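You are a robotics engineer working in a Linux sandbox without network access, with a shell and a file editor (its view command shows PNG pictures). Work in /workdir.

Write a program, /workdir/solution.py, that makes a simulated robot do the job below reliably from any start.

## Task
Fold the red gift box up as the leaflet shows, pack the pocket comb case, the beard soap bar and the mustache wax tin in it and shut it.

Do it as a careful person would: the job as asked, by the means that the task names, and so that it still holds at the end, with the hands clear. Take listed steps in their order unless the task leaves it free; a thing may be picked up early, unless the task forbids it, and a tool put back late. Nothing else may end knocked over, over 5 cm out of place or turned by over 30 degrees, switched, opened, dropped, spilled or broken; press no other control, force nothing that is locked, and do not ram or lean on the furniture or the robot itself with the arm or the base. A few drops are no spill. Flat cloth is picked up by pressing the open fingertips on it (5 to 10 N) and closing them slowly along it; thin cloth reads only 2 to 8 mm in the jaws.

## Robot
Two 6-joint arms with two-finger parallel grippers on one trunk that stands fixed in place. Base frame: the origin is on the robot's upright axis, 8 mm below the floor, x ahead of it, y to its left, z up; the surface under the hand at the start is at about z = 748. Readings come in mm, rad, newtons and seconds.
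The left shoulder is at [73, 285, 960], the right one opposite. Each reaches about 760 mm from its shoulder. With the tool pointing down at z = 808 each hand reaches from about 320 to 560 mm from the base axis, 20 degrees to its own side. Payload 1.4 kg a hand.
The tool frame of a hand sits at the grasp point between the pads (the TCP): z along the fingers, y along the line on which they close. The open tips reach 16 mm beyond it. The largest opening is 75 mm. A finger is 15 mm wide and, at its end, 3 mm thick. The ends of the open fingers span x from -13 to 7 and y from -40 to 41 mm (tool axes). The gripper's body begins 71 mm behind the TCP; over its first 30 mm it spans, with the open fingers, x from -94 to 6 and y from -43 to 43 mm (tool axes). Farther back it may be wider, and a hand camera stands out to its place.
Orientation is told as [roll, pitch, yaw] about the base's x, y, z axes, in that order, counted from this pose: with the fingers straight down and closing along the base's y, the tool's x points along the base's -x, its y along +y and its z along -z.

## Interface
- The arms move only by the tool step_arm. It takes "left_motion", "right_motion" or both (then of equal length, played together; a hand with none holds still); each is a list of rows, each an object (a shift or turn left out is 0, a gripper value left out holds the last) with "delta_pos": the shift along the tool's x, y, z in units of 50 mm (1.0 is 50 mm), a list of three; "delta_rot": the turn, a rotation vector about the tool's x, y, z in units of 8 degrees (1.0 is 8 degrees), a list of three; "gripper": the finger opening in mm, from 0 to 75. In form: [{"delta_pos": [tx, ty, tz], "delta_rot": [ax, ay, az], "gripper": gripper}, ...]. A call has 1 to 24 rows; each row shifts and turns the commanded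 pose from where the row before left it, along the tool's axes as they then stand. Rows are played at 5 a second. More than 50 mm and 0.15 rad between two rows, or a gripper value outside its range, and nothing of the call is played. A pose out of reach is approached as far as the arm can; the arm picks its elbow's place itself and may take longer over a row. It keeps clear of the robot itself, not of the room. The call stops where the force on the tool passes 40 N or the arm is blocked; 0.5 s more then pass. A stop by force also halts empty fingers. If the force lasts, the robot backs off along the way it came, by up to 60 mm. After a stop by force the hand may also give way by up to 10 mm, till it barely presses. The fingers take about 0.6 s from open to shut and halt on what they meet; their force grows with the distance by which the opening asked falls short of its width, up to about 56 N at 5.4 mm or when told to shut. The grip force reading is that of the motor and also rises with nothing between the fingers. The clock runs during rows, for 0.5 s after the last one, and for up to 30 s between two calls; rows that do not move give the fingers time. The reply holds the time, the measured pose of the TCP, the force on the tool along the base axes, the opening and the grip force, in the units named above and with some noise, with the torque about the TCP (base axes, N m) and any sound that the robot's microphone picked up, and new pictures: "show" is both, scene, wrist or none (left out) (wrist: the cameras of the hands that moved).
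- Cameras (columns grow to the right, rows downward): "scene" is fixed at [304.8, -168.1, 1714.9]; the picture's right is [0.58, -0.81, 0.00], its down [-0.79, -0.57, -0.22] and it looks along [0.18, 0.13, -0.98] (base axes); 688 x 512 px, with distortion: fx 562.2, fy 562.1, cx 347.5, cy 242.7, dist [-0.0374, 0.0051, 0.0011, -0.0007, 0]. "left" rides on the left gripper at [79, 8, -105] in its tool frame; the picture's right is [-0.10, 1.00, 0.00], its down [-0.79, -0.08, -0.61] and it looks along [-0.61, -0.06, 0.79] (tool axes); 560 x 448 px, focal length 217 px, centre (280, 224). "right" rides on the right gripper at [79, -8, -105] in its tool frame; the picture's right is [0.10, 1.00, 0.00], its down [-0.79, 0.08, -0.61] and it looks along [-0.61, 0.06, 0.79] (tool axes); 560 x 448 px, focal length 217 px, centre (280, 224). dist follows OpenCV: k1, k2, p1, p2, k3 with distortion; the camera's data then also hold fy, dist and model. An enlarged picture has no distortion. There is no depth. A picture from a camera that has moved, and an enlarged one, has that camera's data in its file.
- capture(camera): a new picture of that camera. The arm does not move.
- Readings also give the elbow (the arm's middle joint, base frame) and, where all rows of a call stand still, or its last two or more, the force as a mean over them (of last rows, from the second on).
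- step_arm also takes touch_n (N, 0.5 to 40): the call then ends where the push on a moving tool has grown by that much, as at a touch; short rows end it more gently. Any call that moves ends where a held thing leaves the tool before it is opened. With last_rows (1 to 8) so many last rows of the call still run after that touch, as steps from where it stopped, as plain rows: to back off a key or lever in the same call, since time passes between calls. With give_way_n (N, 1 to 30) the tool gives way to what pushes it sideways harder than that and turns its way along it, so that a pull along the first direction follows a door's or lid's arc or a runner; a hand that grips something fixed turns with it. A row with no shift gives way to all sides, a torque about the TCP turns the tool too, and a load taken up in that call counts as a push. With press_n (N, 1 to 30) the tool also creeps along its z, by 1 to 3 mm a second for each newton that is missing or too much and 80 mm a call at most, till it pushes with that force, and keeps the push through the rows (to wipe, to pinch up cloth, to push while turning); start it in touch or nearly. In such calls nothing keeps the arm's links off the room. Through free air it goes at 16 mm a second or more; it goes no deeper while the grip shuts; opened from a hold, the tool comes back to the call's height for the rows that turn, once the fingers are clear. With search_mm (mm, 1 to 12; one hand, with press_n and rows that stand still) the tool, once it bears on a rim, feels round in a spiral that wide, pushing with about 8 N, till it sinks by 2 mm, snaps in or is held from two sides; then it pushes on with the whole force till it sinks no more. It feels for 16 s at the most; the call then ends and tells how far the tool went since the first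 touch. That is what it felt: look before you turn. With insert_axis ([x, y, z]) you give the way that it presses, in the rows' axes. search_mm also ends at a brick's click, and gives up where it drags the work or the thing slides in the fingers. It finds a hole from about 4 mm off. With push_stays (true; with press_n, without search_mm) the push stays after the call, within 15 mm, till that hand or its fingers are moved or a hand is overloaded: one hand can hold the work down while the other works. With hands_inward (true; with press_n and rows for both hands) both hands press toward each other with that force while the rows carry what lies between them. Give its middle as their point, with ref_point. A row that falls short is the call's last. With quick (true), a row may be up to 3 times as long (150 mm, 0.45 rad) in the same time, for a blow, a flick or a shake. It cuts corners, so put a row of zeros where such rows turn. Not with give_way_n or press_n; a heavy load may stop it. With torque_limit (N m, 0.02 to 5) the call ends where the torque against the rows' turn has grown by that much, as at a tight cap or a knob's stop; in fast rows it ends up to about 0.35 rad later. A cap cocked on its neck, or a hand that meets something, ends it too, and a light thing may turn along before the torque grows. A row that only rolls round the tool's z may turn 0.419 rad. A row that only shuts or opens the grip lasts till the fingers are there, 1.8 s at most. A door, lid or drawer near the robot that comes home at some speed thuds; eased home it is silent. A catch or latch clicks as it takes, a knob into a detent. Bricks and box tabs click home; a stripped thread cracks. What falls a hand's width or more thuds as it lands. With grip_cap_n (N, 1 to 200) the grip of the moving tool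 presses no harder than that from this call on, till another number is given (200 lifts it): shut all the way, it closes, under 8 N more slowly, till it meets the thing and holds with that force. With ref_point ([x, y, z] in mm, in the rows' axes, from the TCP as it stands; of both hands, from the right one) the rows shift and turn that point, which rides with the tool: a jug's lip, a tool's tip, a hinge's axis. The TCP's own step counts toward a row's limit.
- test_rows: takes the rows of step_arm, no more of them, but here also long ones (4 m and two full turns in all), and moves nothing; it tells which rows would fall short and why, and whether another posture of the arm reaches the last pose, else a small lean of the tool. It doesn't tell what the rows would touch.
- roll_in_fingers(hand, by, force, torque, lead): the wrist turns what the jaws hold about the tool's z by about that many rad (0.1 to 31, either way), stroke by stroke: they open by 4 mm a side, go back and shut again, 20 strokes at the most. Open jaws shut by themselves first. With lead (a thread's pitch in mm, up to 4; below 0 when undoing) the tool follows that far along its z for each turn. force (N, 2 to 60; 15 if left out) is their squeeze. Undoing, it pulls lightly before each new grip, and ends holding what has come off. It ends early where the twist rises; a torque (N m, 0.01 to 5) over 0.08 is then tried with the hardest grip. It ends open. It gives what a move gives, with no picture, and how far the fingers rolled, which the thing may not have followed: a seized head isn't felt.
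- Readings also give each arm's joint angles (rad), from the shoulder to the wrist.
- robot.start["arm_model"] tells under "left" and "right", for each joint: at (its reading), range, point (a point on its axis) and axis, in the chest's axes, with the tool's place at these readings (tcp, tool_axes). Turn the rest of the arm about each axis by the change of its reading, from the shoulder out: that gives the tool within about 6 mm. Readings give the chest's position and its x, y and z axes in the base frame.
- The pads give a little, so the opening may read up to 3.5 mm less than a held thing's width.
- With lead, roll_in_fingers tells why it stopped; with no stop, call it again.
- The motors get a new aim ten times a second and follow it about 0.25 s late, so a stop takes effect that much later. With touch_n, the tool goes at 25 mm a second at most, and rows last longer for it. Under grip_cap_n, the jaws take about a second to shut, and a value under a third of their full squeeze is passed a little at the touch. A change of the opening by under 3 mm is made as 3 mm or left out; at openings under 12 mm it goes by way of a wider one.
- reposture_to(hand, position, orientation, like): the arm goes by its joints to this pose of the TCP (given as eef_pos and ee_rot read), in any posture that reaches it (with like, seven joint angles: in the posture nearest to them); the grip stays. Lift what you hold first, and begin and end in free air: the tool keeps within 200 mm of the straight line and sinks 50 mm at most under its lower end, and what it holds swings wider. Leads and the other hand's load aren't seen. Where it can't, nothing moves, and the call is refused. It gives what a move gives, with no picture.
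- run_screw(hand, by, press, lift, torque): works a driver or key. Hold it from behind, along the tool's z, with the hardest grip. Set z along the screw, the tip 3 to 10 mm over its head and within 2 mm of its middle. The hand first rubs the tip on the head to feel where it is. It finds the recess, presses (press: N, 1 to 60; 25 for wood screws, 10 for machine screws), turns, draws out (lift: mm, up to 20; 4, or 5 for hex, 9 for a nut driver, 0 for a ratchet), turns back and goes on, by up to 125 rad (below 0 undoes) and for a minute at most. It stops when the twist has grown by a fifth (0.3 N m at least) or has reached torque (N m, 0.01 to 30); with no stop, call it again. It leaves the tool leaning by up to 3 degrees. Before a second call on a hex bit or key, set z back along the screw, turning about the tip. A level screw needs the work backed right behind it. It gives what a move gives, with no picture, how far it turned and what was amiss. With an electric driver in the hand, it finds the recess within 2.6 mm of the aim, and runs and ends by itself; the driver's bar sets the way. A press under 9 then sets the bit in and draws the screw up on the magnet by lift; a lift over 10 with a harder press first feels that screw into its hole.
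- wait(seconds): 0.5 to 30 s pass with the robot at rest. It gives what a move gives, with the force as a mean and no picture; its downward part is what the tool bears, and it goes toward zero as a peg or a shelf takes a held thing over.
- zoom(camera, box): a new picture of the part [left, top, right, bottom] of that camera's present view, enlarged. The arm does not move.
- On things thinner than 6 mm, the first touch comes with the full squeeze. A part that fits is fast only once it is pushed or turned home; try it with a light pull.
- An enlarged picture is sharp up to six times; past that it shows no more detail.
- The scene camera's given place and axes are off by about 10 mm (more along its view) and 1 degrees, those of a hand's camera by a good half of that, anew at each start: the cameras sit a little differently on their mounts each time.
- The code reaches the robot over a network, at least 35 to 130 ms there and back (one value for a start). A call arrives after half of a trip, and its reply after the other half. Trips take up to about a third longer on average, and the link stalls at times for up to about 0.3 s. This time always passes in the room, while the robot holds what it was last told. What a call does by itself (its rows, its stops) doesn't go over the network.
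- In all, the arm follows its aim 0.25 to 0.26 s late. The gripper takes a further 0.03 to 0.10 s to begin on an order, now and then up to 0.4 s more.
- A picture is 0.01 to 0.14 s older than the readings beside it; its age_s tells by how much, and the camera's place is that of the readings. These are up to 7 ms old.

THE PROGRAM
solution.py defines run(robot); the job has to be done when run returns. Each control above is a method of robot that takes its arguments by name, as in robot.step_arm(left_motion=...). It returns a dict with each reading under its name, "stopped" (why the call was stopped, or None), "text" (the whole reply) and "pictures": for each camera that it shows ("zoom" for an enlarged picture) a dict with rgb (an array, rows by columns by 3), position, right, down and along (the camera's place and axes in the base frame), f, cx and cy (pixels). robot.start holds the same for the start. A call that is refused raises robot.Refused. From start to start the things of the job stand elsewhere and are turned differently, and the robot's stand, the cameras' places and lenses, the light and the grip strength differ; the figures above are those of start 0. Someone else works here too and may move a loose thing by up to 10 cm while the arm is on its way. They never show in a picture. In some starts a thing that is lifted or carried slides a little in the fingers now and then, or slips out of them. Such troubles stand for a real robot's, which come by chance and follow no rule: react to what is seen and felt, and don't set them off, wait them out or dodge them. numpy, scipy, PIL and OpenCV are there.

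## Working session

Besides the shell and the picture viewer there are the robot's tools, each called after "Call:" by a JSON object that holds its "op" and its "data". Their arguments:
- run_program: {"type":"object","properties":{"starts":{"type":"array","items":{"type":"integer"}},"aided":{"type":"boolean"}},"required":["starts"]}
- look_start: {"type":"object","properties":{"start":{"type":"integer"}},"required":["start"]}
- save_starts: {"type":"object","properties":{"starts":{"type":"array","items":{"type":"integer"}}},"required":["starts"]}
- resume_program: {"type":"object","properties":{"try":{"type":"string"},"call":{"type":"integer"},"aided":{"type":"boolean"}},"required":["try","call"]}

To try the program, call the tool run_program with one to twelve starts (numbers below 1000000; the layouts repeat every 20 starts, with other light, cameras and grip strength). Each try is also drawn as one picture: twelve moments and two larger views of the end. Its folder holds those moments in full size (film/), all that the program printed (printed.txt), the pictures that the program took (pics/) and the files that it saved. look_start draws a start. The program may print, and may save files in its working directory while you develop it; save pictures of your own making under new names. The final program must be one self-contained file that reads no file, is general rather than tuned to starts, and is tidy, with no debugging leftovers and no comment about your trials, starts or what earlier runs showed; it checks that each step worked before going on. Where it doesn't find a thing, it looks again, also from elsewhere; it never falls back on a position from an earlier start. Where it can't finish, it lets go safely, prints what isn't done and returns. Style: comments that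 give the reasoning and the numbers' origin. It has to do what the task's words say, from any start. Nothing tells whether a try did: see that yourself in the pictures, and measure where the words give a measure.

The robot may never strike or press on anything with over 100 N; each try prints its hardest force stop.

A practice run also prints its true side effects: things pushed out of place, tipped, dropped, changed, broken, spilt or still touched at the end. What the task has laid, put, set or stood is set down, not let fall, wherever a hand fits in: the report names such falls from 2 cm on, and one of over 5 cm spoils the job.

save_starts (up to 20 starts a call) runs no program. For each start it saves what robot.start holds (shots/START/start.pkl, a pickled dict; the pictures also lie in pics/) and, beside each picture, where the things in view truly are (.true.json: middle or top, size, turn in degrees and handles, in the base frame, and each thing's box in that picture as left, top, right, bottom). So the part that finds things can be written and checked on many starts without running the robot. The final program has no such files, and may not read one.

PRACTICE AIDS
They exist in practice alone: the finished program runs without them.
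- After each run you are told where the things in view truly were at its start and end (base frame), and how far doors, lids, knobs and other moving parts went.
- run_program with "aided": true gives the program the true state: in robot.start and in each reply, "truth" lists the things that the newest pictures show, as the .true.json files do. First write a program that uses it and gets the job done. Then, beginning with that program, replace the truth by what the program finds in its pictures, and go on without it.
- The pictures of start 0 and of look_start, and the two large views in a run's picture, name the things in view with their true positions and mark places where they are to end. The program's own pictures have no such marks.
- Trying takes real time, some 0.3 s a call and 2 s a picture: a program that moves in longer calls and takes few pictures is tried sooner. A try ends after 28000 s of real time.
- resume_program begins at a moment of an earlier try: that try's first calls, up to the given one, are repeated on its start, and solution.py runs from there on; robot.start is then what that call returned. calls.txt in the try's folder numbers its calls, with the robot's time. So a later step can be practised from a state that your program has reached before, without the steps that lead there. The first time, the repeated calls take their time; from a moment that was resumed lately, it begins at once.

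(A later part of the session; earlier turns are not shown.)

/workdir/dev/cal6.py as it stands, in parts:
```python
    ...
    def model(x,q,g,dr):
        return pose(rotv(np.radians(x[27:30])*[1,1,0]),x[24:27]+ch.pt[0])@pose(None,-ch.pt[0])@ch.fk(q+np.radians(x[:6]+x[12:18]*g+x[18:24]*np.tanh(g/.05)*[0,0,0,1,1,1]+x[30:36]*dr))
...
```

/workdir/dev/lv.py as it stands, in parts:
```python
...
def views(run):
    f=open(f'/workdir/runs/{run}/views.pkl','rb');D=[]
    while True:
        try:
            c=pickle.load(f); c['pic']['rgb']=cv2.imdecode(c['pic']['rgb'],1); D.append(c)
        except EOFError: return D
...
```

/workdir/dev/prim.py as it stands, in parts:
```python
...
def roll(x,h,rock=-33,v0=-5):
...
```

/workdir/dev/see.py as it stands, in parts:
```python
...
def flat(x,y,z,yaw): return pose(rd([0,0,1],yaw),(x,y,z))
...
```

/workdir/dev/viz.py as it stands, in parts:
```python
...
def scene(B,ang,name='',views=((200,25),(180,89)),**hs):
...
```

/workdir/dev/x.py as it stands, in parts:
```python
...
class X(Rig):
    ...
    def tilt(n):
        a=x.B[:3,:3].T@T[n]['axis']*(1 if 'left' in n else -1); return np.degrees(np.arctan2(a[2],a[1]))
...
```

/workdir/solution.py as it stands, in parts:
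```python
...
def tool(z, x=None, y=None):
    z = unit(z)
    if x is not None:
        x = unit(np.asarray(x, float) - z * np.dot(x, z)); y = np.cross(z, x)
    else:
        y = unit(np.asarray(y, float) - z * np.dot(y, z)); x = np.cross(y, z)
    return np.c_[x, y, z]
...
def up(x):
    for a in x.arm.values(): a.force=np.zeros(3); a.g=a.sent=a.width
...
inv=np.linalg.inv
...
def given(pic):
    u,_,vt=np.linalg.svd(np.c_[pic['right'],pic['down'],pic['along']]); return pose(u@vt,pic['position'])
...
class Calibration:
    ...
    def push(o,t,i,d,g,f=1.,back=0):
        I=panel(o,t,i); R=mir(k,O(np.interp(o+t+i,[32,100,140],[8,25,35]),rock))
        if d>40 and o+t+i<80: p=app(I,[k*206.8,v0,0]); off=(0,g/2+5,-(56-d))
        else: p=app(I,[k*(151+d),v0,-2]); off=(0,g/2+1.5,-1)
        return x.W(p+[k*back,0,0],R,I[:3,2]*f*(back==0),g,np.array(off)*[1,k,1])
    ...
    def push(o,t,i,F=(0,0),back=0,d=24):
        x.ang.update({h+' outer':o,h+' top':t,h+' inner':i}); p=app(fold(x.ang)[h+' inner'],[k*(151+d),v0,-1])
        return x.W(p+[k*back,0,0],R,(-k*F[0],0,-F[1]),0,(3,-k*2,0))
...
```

```bash
mkdir -p /workdir/src; cd /workdir/src; awk '/^def run\(/{p=1} p' ../runs/030_start2/solution.py | tail -n +2 | cut -c1-250
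cat > p1_base.py <<'E'
"""Fold the red mailer box from its flat blank, pack three things in it and shut it.

The order is the leaflet's: long walls up, ears in, side walls up and rolled over the ears,
then (with the things inside) the lid's wings and tuck flap, and the lid.

Three facts shape the method:
 * Card springs back, so every crease is bent well past its final angle and held there.
 * The box is light and slides at under 1 N, so one hand holds it while the other folds.
 * The arms are soft and misread their own pose, so they are first calibrated against the
   blank, and forces are made by aiming beyond the contact by what the joints will give.

After each step the hands draw back, the fold angles are measured in three cameras, and the
step is repeated if it fell short.  Units are mm, degrees and newtons; joint angles are in rad.
"""
import re
from collections import namedtuple

import cv2
import numpy as np
from numpy.linalg import inv, norm
from scipy.optimize import least_squares
from scipy.spatial import cKDTree
from scipy.spatial.transform import Rotation

HANDS = ('left', 'right')
OTHER = {'left': 'right', 'right': 'left'}


class Trouble(Exception):
    """A step did not go as planned and may be tried again."""


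class Failure(Exception):
    """The job cannot be finished."""


# ---------------------------------------------------------------------------- geometry

def rotv(vector):
    """Rotation matrix of a rotation vector (rad)."""
    return cv2.Rodrigues(np.array(vector, float))[0]


def logr(R):
    """Rotation vector (rad) of a rotation matrix."""
    sine = np.array([R[2, 1] - R[1, 2], R[0, 2] - R[2, 0], R[1, 0] - R[0, 1]]) / 2
    cosine = (np.trace(R) - 1) / 2
    if cosine < -.99:
        return Rotation.from_matrix(R).as_rotvec()
    return sine / np.sinc(np.arctan2(norm(sine), cosine) / np.pi)


def rx(angle):
    return rotv([np.radians(angle), 0, 0])


def ry(angle):
    return rotv([0, np.radians(angle), 0])


def rz(angle):
    return rotv([0, 0, np.radians(angle)])


def cos_sin(angle):
    return np.cos(np.radians(angle)), np.sin(np.radians(angle))


def unit(v):
    return v / (norm(v, axis=-1, keepdims=True) + 1e-9)


def pose(R=np.eye(3), p=(0, 0, 0)):
    T = np.eye(4)
    T[:3, :3], T[:3, 3] = R, p
    return T


def shift(x, y, z):
    return pose(p=(x, y, z))


def level(x, y, z, yaw):
    return pose(rz(yaw), (x, y, z))


def yaw_of(T):
    return np.degrees(np.arctan2(T[1, 0], T[0, 0]))


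def apply(T, points):
    return np.asarray(points, float) @ T[:3, :3].T + T[:3, 3]


def nudge(T, step):
    """T moved along and turned about its own axes by step = (3 x mm, 3 x degrees)."""
    return T @ pose(rotv(np.radians(step[3:])), step[:3])


def apart(A, B):
    """Distance (mm) and angle (rad) between two poses."""
    return norm(B[:3, 3] - A[:3, 3]), norm(logr(A[:3, :3].T @ B[:3, :3]))


def between(A, B, part):
    turn = logr(A[:3, :3].T @ B[:3, :3])
    return pose(A[:3, :3] @ rotv(part * turn), A[:3, 3] + part * (B[:3, 3] - A[:3, 3]))


def nearest_rotation(M):
    u, _, vt = np.linalg.svd(M)
    return u @ vt


E
cat > p2_arm.py <<'E'
# ---------------------------------------------------------------------------- the arms

DOWN = np.diag([-1., 1., -1.])      # the tool's axes at zero roll, pitch and yaw
TIP = shift(-1, 0, 15.5)            # from the TCP to the middle of the fingertips
MOTORS = [0, 1, 3, 4, 5, 6]         # the third of the seven joint readings is always zero

# What kind of joints these are, from the shoulder to the wrist.
STIFFNESS = np.array([80, 80, 80, 10, 10, 10.])         # of the servos, N m / rad
LAG = np.radians([.2, .8, .6, .42, .4, .38])            # friction: a motor stops short by this
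SAG = np.radians([0, .05, .14, .4, .45, 0])             # bending behind the motor, per N m
HANG = np.radians([0, 0, 0, .1, .12, .15])              # slack taken up by gravity
PLAY = np.radians([.18, .06, .04, .04, .04, .02])       # slack taken up by the last motion
MASSES = (1.47, .98, .47, .4, .6)                       # kg: upper arm to gripper

Waypoint = namedtuple('Waypoint', 'q force jaws')       # joints, push on the world, opening


def read_pose(reply, hand):
    R = Rotation.from_euler('xyz', reply[hand + '_ee_rot']).as_matrix()
    return pose(R @ DOWN, reply[hand + '_eef_pos'])


class Chain:
    """The nominal kinematics of one arm, by which the robot reads and commands its tool."""

    def __init__(self, model, chest):
        self.home = np.array(model['at'])[MOTORS]
        self.limits = np.array(model['range'])[MOTORS]
        self.points = np.array(model['point'])[MOTORS] + chest
        self.axes = unit(np.array(model['axis'])[MOTORS])
        self.tool = pose(nearest_rotation(np.transpose(model['tool_axes'])), model['tcp'] + chest)

    def frames(self, q):
        """The tool's pose, its Jacobian and a point on each joint's axis."""
        R, p, axes, points = np.eye(3), np.zeros(3), [], []
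        for axis, point, angle in zip(self.axes, self.points, q - self.home):
            axes.append(R @ axis)
            points.append(R @ point + p)
            R = R @ rotv(axis * angle)
            p = points[-1] - R @ point
        T, axes, points = pose(R, p) @ self.tool, np.array(axes), np.array(points)
        return T, np.vstack([np.cross(axes, T[:3, 3] - points).T, axes.T]), points

    def forward(self, q):
        return self.frames(q)[0]

    def inverse(self, T, q, limits=None):
        """Joint angles near q that give the pose T, and by how much they miss it."""
        low, high = (self.limits if limits is None else limits).T
        weight = np.array([1, 1, 1, 200, 200, 200.])
        for _ in range(60):
            now, J, _ = self.frames(q)
            miss = weight * np.r_[T[:3, 3] - now[:3, 3], logr(T[:3, :3] @ now[:3, :3].T)]
            if norm(miss) < .02:
                break
            J = J * weight[:, None]
            step = np.linalg.solve(J.T @ J + 25 * np.eye(6), J.T @ miss)
            q = np.clip(q + step * min(1, .4 / np.abs(step).max()), low, high)
        return q, norm(miss)


class Arm:
    """One arm as it really is: where its fingertips are, and what to command to put them there."""

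    def __init__(self, hand, start):
        self.hand = hand
        self.chain = Chain(start['arm_model'][hand], np.round(start['chest position']))
        self.offsets, self.base = np.zeros(6), np.eye(4)    # errors that the calibration finds
        self.mount = self.nominal_mount = None              # the hand camera, seen from the tip
        self.way = np.zeros(6)                              # the way each joint last moved, -1..1
        # Command minus reading, per joint, as a linear function of traits(); learnt in free air.
        self.lead = np.c_[np.zeros((6, 2)), LAG]
        self.lead_cov = np.tile(np.diag(np.radians([.5, .05, .12]) ** 2), (6, 1, 1))
        self.read(start)
        self.first_load = self.gravity(self.q)
        self.rest()

    def read(self, reply):
        self.reading = read_pose(reply, self.hand)
        # The pose is read more finely than the joints, so the joints are taken from it.
        self.q = self.chain.inverse(self.reading, np.array(reply[self.hand + '_joint angles'])[MOTORS])[0]
        self.width = reply[self.hand + '_gripper_width']

    def rest(self):
        """Take the measured state for the commanded one, as the robot does after a stop."""
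        self.command, self.sent_jaws = self.reading, self.width
        self.goal = Waypoint(self.q, np.zeros(3), float(np.clip(self.width, 0, 75)))

    def gravity(self, q):
        T, J, points = self.chain.frames(q)
        centres = np.vstack([(points[1:5] + points[2:6]) / 2, apply(T, (-40, 0, -90))])
        torque = np.zeros(6)
        for n, (centre, mass) in enumerate(zip(centres, MASSES), 2):
            lever = centre - points[:n]
            torque[:n] += 9.81e-3 * mass * (J[4, :n] * lever[:, 0] - J[3, :n] * lever[:, 1])
        return torque

    def flex(self, q):
        load = self.gravity(q)
        return SAG * load + HANG * np.tanh(load / .05) - PLAY * self.way

    def traits(self, q):
        return np.c_[np.ones(6), (self.gravity(q) - self.first_load) * [1, 1, 1, 8, 8, 0], self.way]

    def learn(self, before):
        """Kalman update of self.lead for the joints that have just moved freely."""
        traits = self.traits(self.q)
        surprise = self.chain.inverse(self.command, self.q)[0] - self.q - (traits * self.lead).sum(1)
        for j, (f, cov) in enumerate(zip(traits, self.lead_cov)):
            if abs(self.q[j] - before[j]) > .012 and .9 < abs(self.way[j]) < 1.1:
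                cov[0, 0] += np.radians(.05) ** 2
                gain = cov @ f / (f @ cov @ f + np.radians(.2) ** 2)
                self.lead[j] += gain * surprise[j]
                cov -= np.outer(gain, f @ cov)

    def tip(self, q=None):
        """True pose of the fingertips at the joint readings q (the present ones by default)."""
        q = self.q if q is None else q
        return self.base @ self.chain.forward(q + self.offsets + self.flex(q)) @ TIP

    def error(self):
        return (self.tip() - self.tip(self.goal.q))[:3, 3]

    def solve(self, T, near=None):
        """Joint readings at which the fingertips truly have the pose T."""
        near = self.chain.home * [1, 1, 1, 1, 1, 0] if near is None else near
        limits = self.chain.limits + self.offsets[:, None] + [.03, -.03]
        q, miss = self.chain.inverse(inv(self.base) @ T @ inv(TIP), near + self.offsets, limits)
        if miss > 1:
            raise Trouble(f'the {self.hand} hand cannot reach {np.round(T[:3, 3])}')
        return q - self.offsets - self.flex(q - self.offsets)

    def line(self, targets, step, turn):
        """Waypoints along straight lines through the (pose, force, jaws) targets."""
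        path, (q, force, jaws), A = [], self.goal, self.tip(self.goal.q)
        for B, end_force, end_jaws in targets:
            end_jaws = jaws if end_jaws is None else end_jaws
            length, angle = apart(A, B)
            count = int(np.ceil(max(1, length / step, angle / turn, norm(end_force - force) / 3.01)))
            for part in np.arange(1, count + 1) / count:
                q = self.solve(between(A, B, part), q)
                path.append(Waypoint(q, force + part * (end_force - force), jaws + part * (end_jaws - jaws)))
            A, force, jaws = B, end_force, end_jaws
        return path

    def arc(self, T, jaws):
        """Waypoints to the pose T that are straight in the joints, for large turns in free air."""
        end, count = self.solve(T), 1
        while True:
            joints = np.linspace(self.goal.q, end, count + 1)
            poses = [self.chain.forward(q) for q in joints]
            if all(np.less(apart(A, B), (38, .115)).all() for A, B in zip(poses, poses[1:])):
                return [Waypoint(q, np.zeros(3), self.goal.jaws if jaws is None else jaws) for q in joints[1:]]
            count += 1 + count // 3

    def row(self, point, last):
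        """The step_arm row that leads to a waypoint.  The joints are springs, so a force is made
        by commanding each of them past its place by the torque it needs over its stiffness."""
        change = point.q - self.goal.q
        self.way = self.way + (np.sign(change) - self.way) * np.minimum(1, np.abs(change) / .004)
        self.goal = point
        T, J, _ = self.chain.frames(point.q + self.offsets)
        force = self.base[:3, :3].T @ point.force
        give = J.T @ np.r_[force, np.cross(TIP[2, 3] * T[:3, 2], force)] / 1000 / STIFFNESS
        T = self.chain.forward(point.q + (self.traits(point.q) * self.lead).sum(1) + give)
        length, angle = apart(self.command, T)
        T = between(self.command, T, 1 / max(1, length / 49, angle / .147))     # a row's limits
        delta, self.command = inv(self.command) @ T, T
        row = {'delta_pos': (delta[:3, 3] / 50).tolist(),
               'delta_rot': (logr(delta[:3, :3]) / np.radians(8)).tolist()}
        # The gripper does not make changes of under 3 mm well, so small ones are saved up.
        if abs(point.jaws - self.sent_jaws) >= 3 or (last and point.jaws != self.sent_jaws):
            self.sent_jaws = point.jaws
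            row['gripper'] = float(np.clip(point.jaws, 0, 75))
        return row


class Rig:
    """Both arms: plays waypoints on the robot and deals with its stops."""

    def __init__(self, robot):
        self.robot = robot
        self.arms = {hand: Arm(hand, robot.start) for hand in HANDS}
        self.clicks = 0             # tabs heard clicking home
        self.carrying = False

    def call(self, control, **arguments):
        try:
            reply = getattr(self.robot, control)(**arguments)
        except self.robot.Refused as refusal:
            raise Failure(f'the robot refused a call: {refusal}') from None
        for arm in self.arms.values():
            if arm.hand + '_eef_pos' in reply:
                arm.read(reply)
        self.clicks += ''.join(re.findall(r'heard:.*', reply.get('text', ''))).count('click')
        return reply

    def wait(self, seconds):
        self.call('wait', seconds=seconds)

    def play(self, paths, **options):
        """Play waypoints for one or both hands together; the shorter path waits at its end."""
        paths = {hand: path or [self.arms[hand].goal] for hand, path in paths.items()}
        done, total = 0, max(map(len, paths.values()))
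        while done < total:
            numbers = range(done, min(total, done + 24))
            rows = {hand + '_motion': [self.arms[hand].row(path[min(n, len(path) - 1)], n >= len(path) - 1)
                                       for n in numbers] for hand, path in paths.items()}
            reply = self.call('step_arm', **rows, **options)
            stop = reply['stopped']
            if stop and 'held thing' in stop and not self.carrying:
                # A flap sliding out from between the fingers ends the call too; that is harmless.
                for hand, arm in self.arms.items():
                    arm.command, arm.sent_jaws = arm.reading, arm.width
                    paths.setdefault(hand, [arm.goal])
                row = re.search(r'in row (\d+)', reply['text'])
                done += int(row[1]) if row else len(numbers)
                total = max(total, done + 1)
            elif stop or 'out of reach' in reply['text']:
                for hand in HANDS if stop else paths:
                    self.arms[hand].rest()
                raise Trouble(stop or 'a pose was out of reach')
            else:
                done += len(numbers)
        return reply

    def settle(self, hands):
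        """Creep up to within 1 mm of the goal by leaning on the joints that friction holds back."""
        for _ in range(4):
            hands = [hand for hand in hands if norm(self.arms[hand].error()) > 1]
            if not hands:
                return
            for arm in map(self.arms.get, hands):
                short = arm.goal.q - arm.q
                way = np.where(arm.way * np.sign(short) > .5, arm.way + .7 * short / arm.lead[:, 2], .8 * np.sign(short))
                arm.way = np.where(np.abs(short) < np.radians([.1, .15, .15, .2, .2, .4]), arm.way, np.clip(way, -3, 3))
            self.play({hand: [] for hand in hands})


E
cat > p3_box.py <<'E'
# ---------------------------------------------------------------------------- the box
# Box frame: origin under the middle of the base, u to the right, v toward the lid, z up.
# The die cut is measured from enlarged pictures of the flat blank; the card is 2 mm thick.
# Only the right half is given.  A fold angle is 0 when flat and 90 in the finished box.

def symmetric(half):
    return half + [(-u, v) for u, v in half[::-1]]


Panel = namedtuple('Panel', 'parent hinge axis outline')
EAR = [(86, 58), (133.5, 58), (137.4, 62), (137.4, 96.3), (112.5, 110.3), (86, 112)]
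WING = [(86.6, 116.8), (95.9, 120.9), (104.2, 127.1), (113, 136.6), (121.5, 148.5), (129.5, 162.1),
        (129.5, 201), (80, 218.6)]
TUCK = [(75.7, 223.7), (75.7, 253.5), (74.1, 261.9), (69.2, 269.2), (62.2, 273.9), (53.8, 275.6)]
PANELS = {
    'base': Panel(None, None, None, symmetric([(88.3, -56), (88.3, 56)])),
    'front': Panel('base', (0, -56), (-1, 0), symmetric([(3, -103), (7.6, -105.8), (10.8, -113.4),
                                                         (86, -113.4), (86, -56)])),
    'back': Panel('base', (0, 56), (1, 0), symmetric([(86, 56), (86, 114.3)])),
    'lid': Panel('back', (0, 114.3), (1, 0), symmetric([(80, 114.3), (80, 223.7)])),
    'tuck': Panel('lid', (0, 223.7), (1, 0), symmetric(TUCK)),
    'front_ear': Panel('front', (86, 0), (0, -1), [(u, -v) for u, v in EAR[::-1]]),
    'back_ear': Panel('back', (86, 0), (0, -1), EAR),
    'outer': Panel('base', (88.3, 0), (0, -1), [(88.3, -56.7), (146.4, -56.7), (146.4, 56.7), (88.3, 56.7)]),
    'top': Panel('outer', (146.4, 0), (0, -1), [(146.4, -53.7), (151, -53.5), (151, 53.5), (146.4, 53.7)]),
    'inner': Panel('top', (151, 0), (0, -1), [(151, -53.5), (206.8, -50.7), (206.8, 50.7), (151, 53.5)]),
    'wing': Panel('lid', (80, 0), (0, -1), [(80, 116)] + WING),
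}
MIDDLE = ('base', 'front', 'back', 'lid', 'tuck')       # the other panels come in pairs
OUTLINE = np.array(symmetric(
    [(10.8, -113.4), (86, -113.4)] + PANELS['front_ear'].outline[:-1]
    + [(133.5, -56.7), (146.4, -56.7), (146.4, -53.7), (206.8, -50.7), (206.8, 50.7), (146.4, 53.7),
       (146.4, 56.7), (133.5, 56.7)] + EAR[1:] + WING + [(80, 223.7)] + TUCK))


def crease(side, name):
    """The key under which the fold angle of a panel on that side is kept."""
    return name if name in MIDDLE else f'{side} {name}'


def panel(name, **angles):
    """The pose that takes points of a right-hand panel from the flat blank to the folded box."""
    parent, hinge, axis, _ = PANELS[name]
    if parent is None:
        return np.eye(4)
    R, pivot = rotv(np.array([*axis, 0]) * np.radians(angles.get(name, 0))), np.array([*hinge, 1.])
    return panel(parent, **angles) @ pose(R, pivot - R @ pivot)


def sprung_back(angle):
    """What this card keeps of a bend that was held for six seconds or more."""
    return min(angle - 13.5, .65 * angle - 5)


# ---------------------------------------------------------------------------- hand poses
# Every motion is written for the right hand on the right side of the box, in the box frame.
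# The left hand makes the mirror image of it.

Aim = namedtuple('Aim', 'pose force jaws')
MIRROR = {'left': np.diag([-1., 1, 1, 1]), 'right': np.eye(4)}
SWAP_FINGERS = {'left': np.diag([1., -1, 1, 1]), 'right': np.eye(4)}


def facing(camera, lean=0, toward=None):
    """Fingers down with the camera at that azimuth (0 outward, 270 toward the robot); then the
    hand leans over toward an azimuth, by default the camera's."""
    c, s = cos_sin(camera if toward is None else toward)
    return rotv(np.radians(lean) * np.array([-s, c, 0])) @ rz(camera + 180) @ DOWN


def abreast(lean, rock=0, yaw=0):
    """Jaws closing along u; the hand rocks toward the robot and then leans outward."""
    return rz(yaw) @ ry(lean) @ rx(rock) @ facing(270)


def aim(point, R, force=(0, 0, 0), jaws=None, spot=(0, 0, 0)):
    """Put a spot of the hand (tool axes, from between the fingertips) on a point."""
    return Aim(pose(R, np.subtract(point, R @ spot)), np.array(force, float), jaws)


def beside(target, u=0, v=0, z=0):
    """The same aim some way off, pressing on nothing."""
    return Aim(shift(u, v, z) @ target.pose, np.zeros(3), target.jaws)


def finger_points():
    """Points on one shut finger.  It is a wedge, straight on the camera's side (x = 7)."""
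    depth, back, thickness = [0, 30, 57, 73], [-6, -33, -57, -90], [3, 10, 21, 29]
    return np.array([(x, y, -d) for d in range(0, 74, 3) for y in (d / 24, np.interp(d, depth, thickness))
                     for x in np.linspace(np.interp(d, depth, back), 7, 12)])


FINGER = finger_points()
FINGERS = np.vstack([FINGER, FINGER * (1, -1, 1)])


def against(name, angles, point, R, gap=0, push=0, fingers=FINGERS):
    """Shut fingers on the outside of a folded panel, their tip over a point of the blank.
    With a gap they hover that far off; without one they may push."""
    T, outline = panel(name, **angles), np.float32(PANELS[name].outline)
    local = fingers @ (T[:3, :3].T @ R).T + (*point, 0)
    depth = max(z for u, v, z in local.tolist() if cv2.pointPolygonTest(outline, (u, v), False) >= 0)
    return aim(apply(T, (*point, -depth - gap)), R, T[:3, 2] * push * (gap == 0), 0)


E
```

```text
    x=X.load(robot,'/workdir/runs/028_start2/a.pkl'); P=x.P; W=x.W; a=x.arm['right']; trueB(x)
    RL=ori(190,40,215); RR=ori(350,40,325)
    hold(x,'left',(-30,180),RL,14); trueB(x)
    pop(x,'right','right lid wing',(129.5,180),0,1,49.5,ws=(10,20,40))
    pop(x,'right','right lid wing',(129.5,180),0,1,49.5,N=4,ws=(20,40,55),again=True)
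    RL=ori(180,40,190); x.go(right=P([140,180,55],O(6,-20)))
    hold(x,'left',(-65,-35),RL,10); trueB(x); x.save('a')
    def A(t,u=104,D=0):
        x.ang={'back':t,'right wing':30,'lid':8}; c,s=np.cos(np.radians(t)),np.sin(np.radians(t))
        R=O(52,-5)
        return W([u,56+128*c,128*s],R,(0,0,-D),0,(5,0,0))
    x.go('out',right=[A(20,165),A(2.5,140)],free=True,grip=dict(right=0))
    x.go('under',step=5,right=[A(2.5,112),A(6,106),A(10)]); hz(x,'right','3',0)
    for t in (30,60,90,108):
        x.go('t%d'%t,step=15,right=[A(t-15),A(t)])
    x.wait(5)
    x.snap('b')
    x.go('rel',step=15,right=[A(90),A(75),A(60),A(60,180)])
    x.go('leave',left=[W([-65,-35,3],RL),W([-80,-42,20],RL),W([-160,-20,35],RL)],right=A(90,220))
    x.save('c')
    look(x); drag(x,(385,0,-90),(170,-10))
    x.go(swing=True,right=A(80,220)[0]); hold(x,'left',(-65,-35),RL,10,True)
    x.go('in',right=[A(58,180),A(58)])
    x.save('d')
    x.go('t108',step=15,right=[A(65),A(80),A(95),A(108,D=1.5)],kw=dict(show='scene'))
    x.go('leave',left=[W([-65,-35,3],RL),W([-80,-35,20],RL),W([-190,-35,25],RL)])
    for t in (125,145,168):
        x.go('t%d'%t,step=15,right=[A(t-10,85,D=1.5),A(t,85,D=1.5)])
    x.wait(10,'held'); x.snap('c')
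    x.go('rel',step=15,right=[A(t,90) for t in (150,135,120,105,90)]+[A(90,180)])
    x.snap('d'); x.state(); x.save('e')
```

```bash
cd /workdir/src; cat > p4_see.py <<'E'
# ---------------------------------------------------------------------------- seeing

def camera_pose(picture):
    axes = np.column_stack([picture['right'], picture['down'], picture['along']])
    return pose(nearest_rotation(axes), picture['position'])


class View:
    """A picture without distortion, and the best known pose T of its camera."""

    def __init__(self, picture, T):
        self.T, self.focal = T, picture['f']
        self.centre = np.array([picture['cx'], picture['cy']]) - .5
        self.rgb = cv2.GaussianBlur(np.float32(picture['rgb']), (0, 0), .7)

    def project(self, points, T=None):
        T = self.T if T is None else T
        local = (points - T[:3, 3]) @ T[:3, :3]
        return self.centre + self.focal * local[..., :2] / np.maximum(local[..., 2:], 1)

    def on_plane(self, pixels, z, T=None):
        T = self.T if T is None else T
        rays = np.c_[(pixels - self.centre) / self.focal, np.ones(len(pixels))] @ T[:3, :3].T
        return T[:3, 3] + rays * ((z - T[2, 3]) / np.minimum(rays[:, 2], -.02))[:, None]

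    def colour(self, pixels):
        pixels = np.float32(np.clip(pixels, -9, 9999))
        return cv2.remap(self.rgb, pixels[..., 0], pixels[..., 1], cv2.INTER_LINEAR)

    def plan(self, xs, ys, z):
        """The level z as seen from straight above: a row for each y, a column for each x."""
        return self.colour(self.project(np.stack(np.meshgrid(xs, ys, [z]), -1)[:, :, 0]))


def is_red(rgb):
    return (rgb[..., 0] > 1.7 * rgb[..., 1]) & (rgb[..., 0] > 35)


def rim_points(outline, spacing):
    """Points along the longer sides of an anticlockwise outline, and their outward normals."""
    points, normals = [], []
    for a, b in zip(outline[:-1], outline[1:]):
        length, along = norm(b - a), unit(b - a)
        if length >= 8:
            for distance in np.linspace(2, length - 2, max(2, int(length / spacing))):
                points.append((*(a + distance * along), 0))
                normals.append((along[1], -along[0], 0))
    return np.array(points), np.array(normals)


RIM, RIM_NORMAL = rim_points(OUTLINE, 4)
PLAIN = (np.abs(RIM[:, 0]) < 206) | (np.abs(np.abs(RIM[:, 1]) - 29.5) > 12)    # not on the four tabs
RIM, RIM_NORMAL = RIM[PLAIN], RIM_NORMAL[PLAIN]


def spot_blank(view, z):
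    """Rough pose of the flat blank: its outline is tried at every place and turn before the robot."""
    xs, ys = np.arange(-120, 881, 5.), np.arange(-600, 601, 5.)
    plan = view.plan(xs, ys, z)
    red = is_red(plan)
    if not red.any():
        return None
    # Red speaks for the blank and bright table against it; dark things may just hide it.
    votes = np.float32(red) - (~red & (plan[..., 1] > .8 * np.median(plan[red, 0])))
    best, found = 1000, None        # the whole blank has about 3900 cells
    for yaw in range(-180, 180, 5):
        shape = np.zeros((121, 121), 'f')
        cv2.fillPoly(shape, [np.int32(np.round(OUTLINE @ rz(yaw)[:2, :2].T / 5 + 60))], 1)
        match = cv2.matchTemplate(votes, 2 * shape - cv2.dilate(shape, np.ones((7, 7))), cv2.TM_CCORR)
        _, score, _, (i, j) = cv2.minMaxLoc(match)
        if score > best:
            best, found = score, level(xs[i + 60], ys[j + 60], z, yaw)
    return found


def red_to_table(view, pixels, normals, reach):
    """Where red card gives way to bright table along each normal, and whether it does."""
    steps = np.arange(-reach - 3, reach + 3.01, .5)
    rgb = view.colour(pixels[:, None] + normals[:, None] * steps[None, :, None])
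    inside, outside, green = rgb[:, :-10], rgb[:, 10:], rgb[..., 1]
    fits = is_red(inside) & (outside[..., 0] < 1.45 * outside[..., 1]) & (outside[..., 1] > .7 * inside[..., 0])
    score = (green[:, 6:-4] - green[:, 4:-6]) * fits / (1 + (steps[5:-5] / reach) ** 2)
    best = score.argmax(1)
    rise = np.maximum(np.diff(np.take_along_axis(green, best[:, None] + np.arange(11), 1)), 0) ** 2
    fine = (rise * (np.arange(10) * .5 + .25)).sum(1) / (rise.sum(1) + 1e-6)
    # Blur lets the brighter side eat 0.38 pixels into the darker one.
    return pixels + normals * (steps[best] + fine + .38)[:, None], score.max(1) > 4


def locate_camera(view, blank, reaches=(25, 20, 14, 8, 4, 3)):
    """Correct view.T so that the flat blank's rim is where the picture shows it.
    Gives the covariance of the result, or None if the rim does not fit."""
    for reach in reaches:
        rim = RIM.copy()
        faces_camera = ((apply(inv(blank), view.T[:3, 3]) - RIM) * RIM_NORMAL).sum(1) > 0
        rim[:, 2] = np.where(faces_camera, 0, 1.6)      # the card's lower or upper edge shows
        pixels = view.project(apply(blank, rim))
        along = unit(view.project(apply(blank, rim + RIM_NORMAL @ rz(90).T)) - pixels)
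        out = view.project(apply(blank, rim + RIM_NORMAL)) - pixels
        out = unit(out - along * (out * along).sum(1)[:, None])
        seen, good = red_to_table(view, pixels, out, reach)
        if good.sum() < 50:
            return None
        points, seen, out = apply(blank, rim[good]), seen[good], out[good]

        def misfit(step):
            return np.r_[((view.project(points, nudge(view.T, step)) - seen) * out).sum(1), step * .01 * reach]

        fit = least_squares(misfit, np.zeros(6), loss='cauchy', f_scale=reach / 6)
        view.T = nudge(view.T, fit.x)
    return inv(fit.jac.T @ fit.jac) / 4 if (np.abs(fit.fun[:-6]) < .7).mean() > .8 else None


def red_rim(view):
    """Pixels where the largest red patch meets the table, and their outward normals."""
    red = cv2.morphologyEx(np.uint8(is_red(view.rgb)), cv2.MORPH_CLOSE, np.ones((3, 3)))
    contours = cv2.findContours(red, cv2.RETR_EXTERNAL, cv2.CHAIN_APPROX_NONE)[0]
    if not contours:
        return np.zeros((0, 2)), np.zeros((0, 2))
    contour = np.float64(max(contours, key=cv2.contourArea)[:, 0])
    some = slice(0, None, max(3, len(contour) // 260))
    normals = unit(np.roll(contour, -4, 0) - np.roll(contour, 4, 0))[some, ::-1] * (-1, 1)
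    pixels, good = red_to_table(view, contour[some], normals, 2)
    return pixels[good], normals[good]


class Calibration:
    """Finds one arm's errors from pictures of the flat blank taken by its hand camera:
    six joint offsets, the camera's place and turn on the hand, the shoulder's shift and tilt."""

    SPREAD = np.array([1, 1, 1, 4, 4, 4, 6, 6, 6, 1, 1, 1, 25, 25, 15, 1.5, 1.5])   # likely sizes

    def __init__(self, arm, blank):
        self.arm, self.blank = arm, blank
        self.errors, self.joints, self.views, self.rims = np.zeros(17), [], [], []

    def add(self, picture):
        self.arm.nominal_mount = inv(self.arm.reading @ TIP) @ camera_pose(picture)
        self.joints.append(self.arm.q + self.arm.flex(self.arm.q))
        self.views.append(View(picture, None))
        self.rims.append(red_rim(self.views[-1]))

    def unpack(self, errors):
        shoulder = self.arm.chain.points[0]
        base = nudge(shift(*shoulder), np.r_[errors[12:], 0]) @ shift(*-shoulder)
        return np.radians(errors[:6]), base, nudge(self.arm.nominal_mount, errors[6:12])

    def cameras(self, errors):
        offsets, base, mount = self.unpack(errors)
        return [base @ self.arm.chain.forward(q + offsets) @ TIP @ mount for q in self.joints]

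    def rough(self, scales):
        """Pair each seen rim point with the nearest like point of the outline, ever more strictly."""
        to_blank = inv(self.blank)
        for scale in scales:
            weight = 10 + 2 * scale
            tree, pairs = cKDTree(np.c_[RIM, RIM_NORMAL * weight]), []
            for T, view, (pixels, normals) in zip(self.cameras(self.errors), self.views, self.rims):
                T = to_blank @ T
                points = view.on_plane(pixels, 1, T)
                out = unit(np.cross(view.on_plane(pixels + normals[:, ::-1] * (1, -1), 1, T) - points, (0, 0, 1)))
                distance, index = tree.query(np.c_[points, out * weight])
                pixel_size = np.abs(((view.on_plane(pixels + normals, 1, T) - points) * out).sum(1))
                near = distance < 10 + 4 * scale
                pairs.append((view, pixels[near], index[near], scale * (.5 + .5 * pixel_size[near])))

            def misfit(errors):
                return np.concatenate([((view.on_plane(pixels, 1, to_blank @ T) - RIM[i]) * RIM_NORMAL[i]).sum(1) / size
                                       for T, (view, pixels, i, size) in zip(self.cameras(errors), pairs)])

            miss = misfit(self.errors)
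            J = np.column_stack([(misfit(self.errors + step) - miss) / 1e-3 for step in 1e-3 * np.eye(17)])
            trust = .3 / (1 + miss ** 2)
            self.errors = self.errors - np.linalg.solve(J.T * trust @ J + np.diag(self.SPREAD ** -2),
                                                        J.T @ (trust * miss) + self.errors / self.SPREAD ** 2)
        self.arm.offsets, self.arm.base, self.arm.mount = self.unpack(self.errors)

    def fine(self):
        """Locate the camera in each picture and fit the errors to those poses.  True if they agree."""
        weights = []
        for T, view in zip(self.cameras(self.errors), self.views):
            view.T = T
            cov = locate_camera(view, self.blank, (6, 4, 3))
            unmodelled = np.diag([.4, .4, .4, .1, .1, .1]) ** 2
            weights.append(np.zeros((6, 6)) if cov is None else inv(np.linalg.cholesky(cov + unmodelled)))

        def misfit(errors):
            gaps = [inv(view.T) @ T for T, view in zip(self.cameras(errors), self.views)]
            rows = [w @ np.r_[gap[:3, 3], np.degrees(logr(gap[:3, :3]))] for w, gap in zip(weights, gaps)]
            return np.r_[np.ravel(rows), errors / self.SPREAD]

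        fit = least_squares(misfit, self.errors, loss='soft_l1', f_scale=2)
        self.errors = fit.x
        self.arm.offsets, self.arm.base, self.arm.mount = self.unpack(self.errors)
        self.agreeing = sum(w.any() and norm(miss) < 6 for w, miss in zip(weights, fit.fun[:-17].reshape(-1, 6)))
        return self.agreeing >= 7


def find_leaflet(view, blank):
    """Pose of the foot of the leaflet's stand (x along it, y away from the robot), or None.
    The leaflet's lowest row is two drawings in the card's own red, 200 mm apart."""
    xs, ys = np.arange(440, 900, 3.), np.arange(-560, 560, 3.)
    plan = view.plan(xs, ys, blank[2, 3] + 38)
    card = np.median(view.colour(view.project(apply(blank, .7 * RIM))[None])[0], 0)
    red = np.uint8((plan[..., 0] > plan[..., 1] * (card[0] / card[1]) ** .6) & (plan[..., 0] > 35))
    hidden = view.on_plane(view.project(apply(blank, RIM + 4 * RIM_NORMAL)), blank[2, 3] + 38)
    cv2.fillPoly(red, [np.int32((hidden[:, :2] - (xs[0], ys[0])) / 3)], 0)
    _, _, stats, centres = cv2.connectedComponentsWithStats(cv2.morphologyEx(red, cv2.MORPH_CLOSE, np.ones((3, 3))))
    spots = [(xs[0], ys[0]) + 3 * c for c, area in zip(centres, 9 * stats[:, 4]) if 2200 < area < 11000]
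    pairs = [(a, b) for a in spots for b in spots if a[1] - b[1] > 160 and norm(a - b) < 225]
    if not pairs:
        return None
    a, b = min(pairs, key=lambda pair: pair[0][0] + pair[1][0])
    return level(*(a + b) / 2, blank[2, 3], np.degrees(np.arctan2(*(b - a)[::-1]))) @ shift(0, -24, 0)


def leaflet_room(leaflet, points):
    """How far the points keep from the leaflet, a board 420 mm wide that leans back by 30 degrees."""
    if leaflet is None:
        return np.inf
    along, ahead, up = apply(inv(leaflet), points).T
    return np.maximum(.55 * up - ahead, np.abs(along) - 212).min()


def find_table(view, blank):
    """A function that tells for points of the base frame whether bare table or the blank was there."""
    xs, ys = np.arange(100, 700, 5.), np.arange(-620, 620, 5.)
    plan = view.plan(xs, ys, blank[2, 3])
    table = np.median(view.colour(view.project(apply(blank, RIM + 8 * RIM_NORMAL))[None])[0], 0)
    ratio = plan / table
    like = np.uint8((ratio.min(2) > .7) & (ratio.max(2) < 1.15 * ratio.min(2)))
    cv2.fillPoly(like, [np.int32((apply(blank, RIM + 8 * RIM_NORMAL)[:, :2] - (xs[0], ys[0])) / 5)], 1)

    def on_table(points):
        i, j = np.int32((np.asarray(points)[..., :2] - (xs[0], ys[0])) / 5).T
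        return like[np.clip(j, 0, len(ys) - 1), np.clip(i, 0, len(xs) - 1)] > 0

    return on_table


E
cat > p5_bench.py <<'E'
# ---------------------------------------------------------------------------- moving and looking

class Bench(Rig):
    """The robot at its table: motions in the box's frame, and what the cameras tell of the box."""

    # (fingertip, facing) for the calibration: four high views, then the postures used in folding.
    SURVEY = [((150, 0, 150), (270, 8, 0)), ((140, 20, 140), (330, 15)), ((150, -30, 140), (225, 15, 320)),
              ((140, 30, 130), (20, 20, 0)), ((150, 80, 75), (270, 22, 290)), ((110, 60, 75), (270, 60, 352)),
              ((120, 30, 70), (245, 60, 335)), ((90, 20, 65), (300, 45, 330)), ((90, -60, 60), (0, 25, 350)),
              ((90, 30, 60), (0, 45, 330)), ((170, 0, 60), (0, 42)), ((120, 30, 60), (0, 32, 300)),
              ((120, 20, 60), (270, 36, 290)), ((190, 10, 60), (270, 8, 320))]
    # From here a hand camera sees the whole box past the fingers, and the scene camera sees it too.
    LOOKOUT = aim((265, -70, 175), facing(345, 50), jaws=0)

    def __init__(self, robot):
        super().__init__(robot)
        self.scene = robot.start['pictures']['scene']
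        self.scene_fix = np.eye(4)      # corrects the given pose of the scene camera
        self.box = level(385, 0, 740, -90)      # nominal, until the blank has been found
        self.folds = {crease(side, name): 0. for side in HANDS for name in PANELS if name != 'base'}
        self.leaflet = self.on_table = None
        self.way_out = {}

    def world(self, hand, target, frame=None):
        frame = (self.box if frame is None else frame) @ MIRROR[hand]
        return Aim(frame @ target.pose @ SWAP_FINGERS[hand], frame[:3, :3] @ target.force, target.jaws)

    def own(self, hand, T, jaws=None):
        """A pose of the fingertips in the base frame, as an aim of that hand."""
        return Aim(inv(self.box @ MIRROR[hand]) @ T @ SWAP_FINGERS[hand], np.zeros(3), jaws)

    def here(self, hand):
        arm = self.arms[hand]
        return self.own(hand, arm.tip(arm.goal.q))

    def go(self, hand, *aims, other=(), step=25, turn=.12, exact=False, **options):
        """Move along straight lines, at step mm and turn rad a row; the other hand may move too.
        exact is for motions that end in free air, where the hand can be made to arrive."""
        plans = {hand: aims, OTHER[hand]: other} if other else {hand: aims}
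        before = {h: self.arms[h].q for h in plans}
        self.play({h: self.arms[h].line([self.world(h, a) for a in plans[h]], step, turn) for h in plans}, **options)
        if exact:
            free = [h for h in plans if not self.arms[h].goal.force.any()]
            for h in free:
                self.arms[h].learn(before[h])
            self.settle(free)

    def swing(self, targets, frame=None, **options):
        self.play({hand: self.arms[hand].arc(self.world(hand, target, frame).pose, target.jaws)
                   for hand, target in targets.items()}, **options)

    @staticmethod
    def gate(target):
        """Beside the box and above the things, where the hand has room to turn."""
        u, _, z = target.pose[:3, 3]
        return beside(target, u=max(225 - u, 15), z=max(105 - z, 10))

    def enter(self, hand, target):
        self.swing({hand: self.gate(target)})
        self.go(hand, beside(target))

    def leave(self, hand):
        here = self.here(hand)
        path = [here] + self.way_out.pop(hand, [])
        self.go(hand, *path, self.gate(path[-1]))

    def withdraw(self):
        """Both hands to the lookouts.  The holder goes last, or a bent flap would fling the box away."""
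        for hand in sorted(HANDS, key=lambda h: h in self.way_out):
            u, _, z = self.here(hand).pose[:3, 3]
            if u < 220 or z < 100:
                self.leave(hand)
        self.swing(dict.fromkeys(HANDS, self.LOOKOUT), level(385, self.box[1, 3], self.box[2, 3], -90),
                   grip_cap_n=200)

    def park(self):
        """Both hands high up beside their shoulders, out of the scene camera's view of the table."""
        self.swing(dict.fromkeys(HANDS, aim((450, 0, 0), facing(270), jaws=0)), level(250, 0, 965, -90))

    def scene_view(self, point=None, radius=None):
        """An enlarged picture by the scene camera round a point, or of all that it sees."""
        height, width = self.scene['rgb'].shape[:2]
        window = [0, 0, width, height]
        if point is not None:
            window = self.window(self.scene, self.scene_fix @ camera_pose(self.scene), point, radius)
        picture = self.call('zoom', camera='scene', box=window)['pictures']['zoom']
        return View(picture, self.scene_fix @ camera_pose(picture))

    def hand_view(self, hand, point, radius):
        arm = self.arms[hand]
        window = self.window(self.robot.start['pictures'][hand], arm.tip() @ arm.mount, point, radius)
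        picture = self.call('zoom', camera=hand, box=window)['pictures']['zoom']
        fix = arm.tip() @ arm.mount @ inv(arm.reading @ TIP @ arm.nominal_mount)
        return View(picture, fix @ camera_pose(picture))

    @staticmethod
    def window(picture, T, point, radius):
        size = np.array(picture['rgb'].shape[1::-1])
        x, y, z = apply(inv(T), point)
        z = max(z, 1)
        half = size * min(.5, picture['f'] * radius / z / size[1])
        centre = np.clip(picture['f'] * np.array([x, y]) / z + (picture['cx'], picture['cy']), half, size - half)
        return [int(n) for n in (*(centre - half), *(centre + half))]

    def find_blank(self):
        """Locate the flat blank.  It lies level, which corrects the scene camera's tilt as well."""
        for _ in range(3):
            guess = spot_blank(self.scene_view(), self.box[2, 3])
            if guess is not None:
                view = self.scene_view(apply(guess, (0, 60, 0)), 265)
                camera = view.T
                if locate_camera(view, guess) is not None:
                    return camera @ inv(view.T) @ guess
            self.withdraw()
            self.park()
        raise Failure('the flat box cannot be found')

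    def calibrate(self):
        self.park()
        for attempt in range(3):
            seen = self.find_blank()
            self.box = level(*seen[:3, 3], yaw_of(seen))
            self.scene_fix = self.box @ inv(seen) @ self.scene_fix
            frame = level(360, .6 * apply(self.box, (0, 50, 0))[1] + 20 * attempt, self.box[2, 3], -90)
            fits = [Calibration(arm, self.box) for arm in self.arms.values()]
            for number, (point, posture) in enumerate(self.SURVEY):
                before = {hand: arm.q for hand, arm in self.arms.items()}
                self.swing(dict.fromkeys(HANDS, aim(point, facing(*posture), jaws=75)), frame)
                for hand, arm in self.arms.items():
                    arm.learn(before[hand])
                pictures = self.play(dict.fromkeys(HANDS, []), show='wrist')['pictures']
                for fit in fits:
                    fit.add(pictures[fit.arm.hand])
                    if number == 3:     # a first estimate, before the hands go low
                        fit.rough([40, 40, 30, 30, 20, 20, 14, 10, 7, 5, 3, 2, 2])
            for fit in fits:
                fit.rough([10, 7, 5, 3, 2, 2])
            agreed = all([fit.fine() for fit in fits])
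            self.park()
            if agreed and apart(self.find_blank(), self.box)[0] < 8:    # nobody has moved the blank
                break
        else:
            raise Failure('the arms cannot be calibrated')
        # So far all is in the scene camera's frame; the shoulders know better where the robot is.
        centring = shift(*np.mean([a.chain.points[0] - apply(a.base, a.chain.points[0]) for a in self.arms.values()], 0))
        self.box, self.scene_fix = centring @ self.box, centring @ self.scene_fix
        for arm in self.arms.values():
            arm.base = centring @ arm.base
        view = self.scene_view()
        self.leaflet, self.on_table = find_leaflet(view, self.box), find_table(view, self.box)

    def inspect(self, creases=()):
        middle = apply(self.box, (0, 60 if self.folds['back'] < 60 else 0, 40))
        self.views = [self.scene_view(middle, 240)] + [self.hand_view(hand, middle + (0, 0, 40), 230) for hand in HANDS]


E
cat > p6_fold.py <<'E'
# ---------------------------------------------------------------------------- folding

class Folder(Bench):
    """The single folds.  Each begins with both hands clear; `hand` folds and the other one holds."""

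    def angle(self, hand, name):
        return self.folds[crease(hand, name)]

    def hold_flat(self, hand, point, R, force, jaws=0, clear=(0, 0, 28)):
        """Press card that lies on the table.  The hand lands gently before it bears down."""
        spot = aim((*point, 3), R, jaws=jaws)
        self.enter(hand, beside(spot, *clear))
        self.way_out[hand] = [beside(spot, *clear)]
        self.go(hand, beside(spot, z=25), beside(spot, z=7), step=12, exact=True)
        self.bear_down(hand, spot, force)
        return spot._replace(force=np.array([0., 0, -force]))

    def hold_side(self, hand, force):
        """Two spread fingertips on the flat side flap keep the box from turning."""
        self.hold_flat(hand, (178, 0), facing(0, 40), force, 70)

    def hold_base(self, hand):
        return self.hold_flat(hand, (36, -7), facing(9, 28, 342), 12, clear=(26, -7, 72))

    def hold_wall(self, hand, force, v=-10, u=70, rock=20):
        """Lay the shut fingers across the top of a finished side wall."""
        spot = aim((u, v, 60), abreast(72, rock), jaws=0)
        if self.here(hand).pose[0, 3] > 200:
            self.enter(hand, beside(spot, 40, 0, 30))
        self.go(hand, beside(spot, 40, 0, 30), beside(spot, z=8), exact=True)
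        self.way_out[hand] = [beside(spot, 60, -10, 12)]
        self.bear_down(hand, spot, force)

    def hold_any_side(self, hand):
        if self.angle(hand, 'outer') > 60:
            self.hold_wall(hand, 10)
        else:
            self.hold_side(hand, 12)

    def bear_down(self, hand, spot, force):
        self.go(hand, *[spot._replace(force=np.array([0, 0, -3.]))] * 3, step=3)
        if self.arms[hand].error()[2] < -7:
            raise Trouble('the holding hand has missed the box')
        self.go(hand, spot._replace(force=np.array([0., 0, -force])))

    def pop(self, hand, holder, edge, outward, radius, rock, strokes):
        """Lift a flap off the table.  Nothing gets under flat card, so a pad is pushed against its
        cut edge and carries it up by friction, on an arc about the crease.  The other finger is
        over the flap and bends it on as the hand goes.  Each stroke is (push, angles on the arc)."""
        jaws, turn = 50, rz(outward)
        # The hand rocks toward the robot at a side edge, and toward its own side at the front edge.
        flip = np.diag([1., 1 if outward == 0 else -1, 1])
        R = turn @ flip @ abreast(6, rock, -4) @ flip

        def pad(out, up, push=0, down=0):
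            return aim((*edge, 0) + turn @ (out, 0, up), R, turn @ (-push, 0, -down), jaws, flip @ (6, -jaws / 2, 0))

        def brace(push):    # the holder leans against the push, so that its soft joints stay put
            return holder._replace(force=holder.force + turn @ (.7 * push, 0, 0) * (-1, 1, 1))

        self.enter(hand, pad(8, 40))
        for push, angles in strokes:
            self.go(hand, pad(4, 6), step=15, exact=True)
            # Land 3 mm outside the edge and slide in; the table's friction takes 2.4 N of the push.
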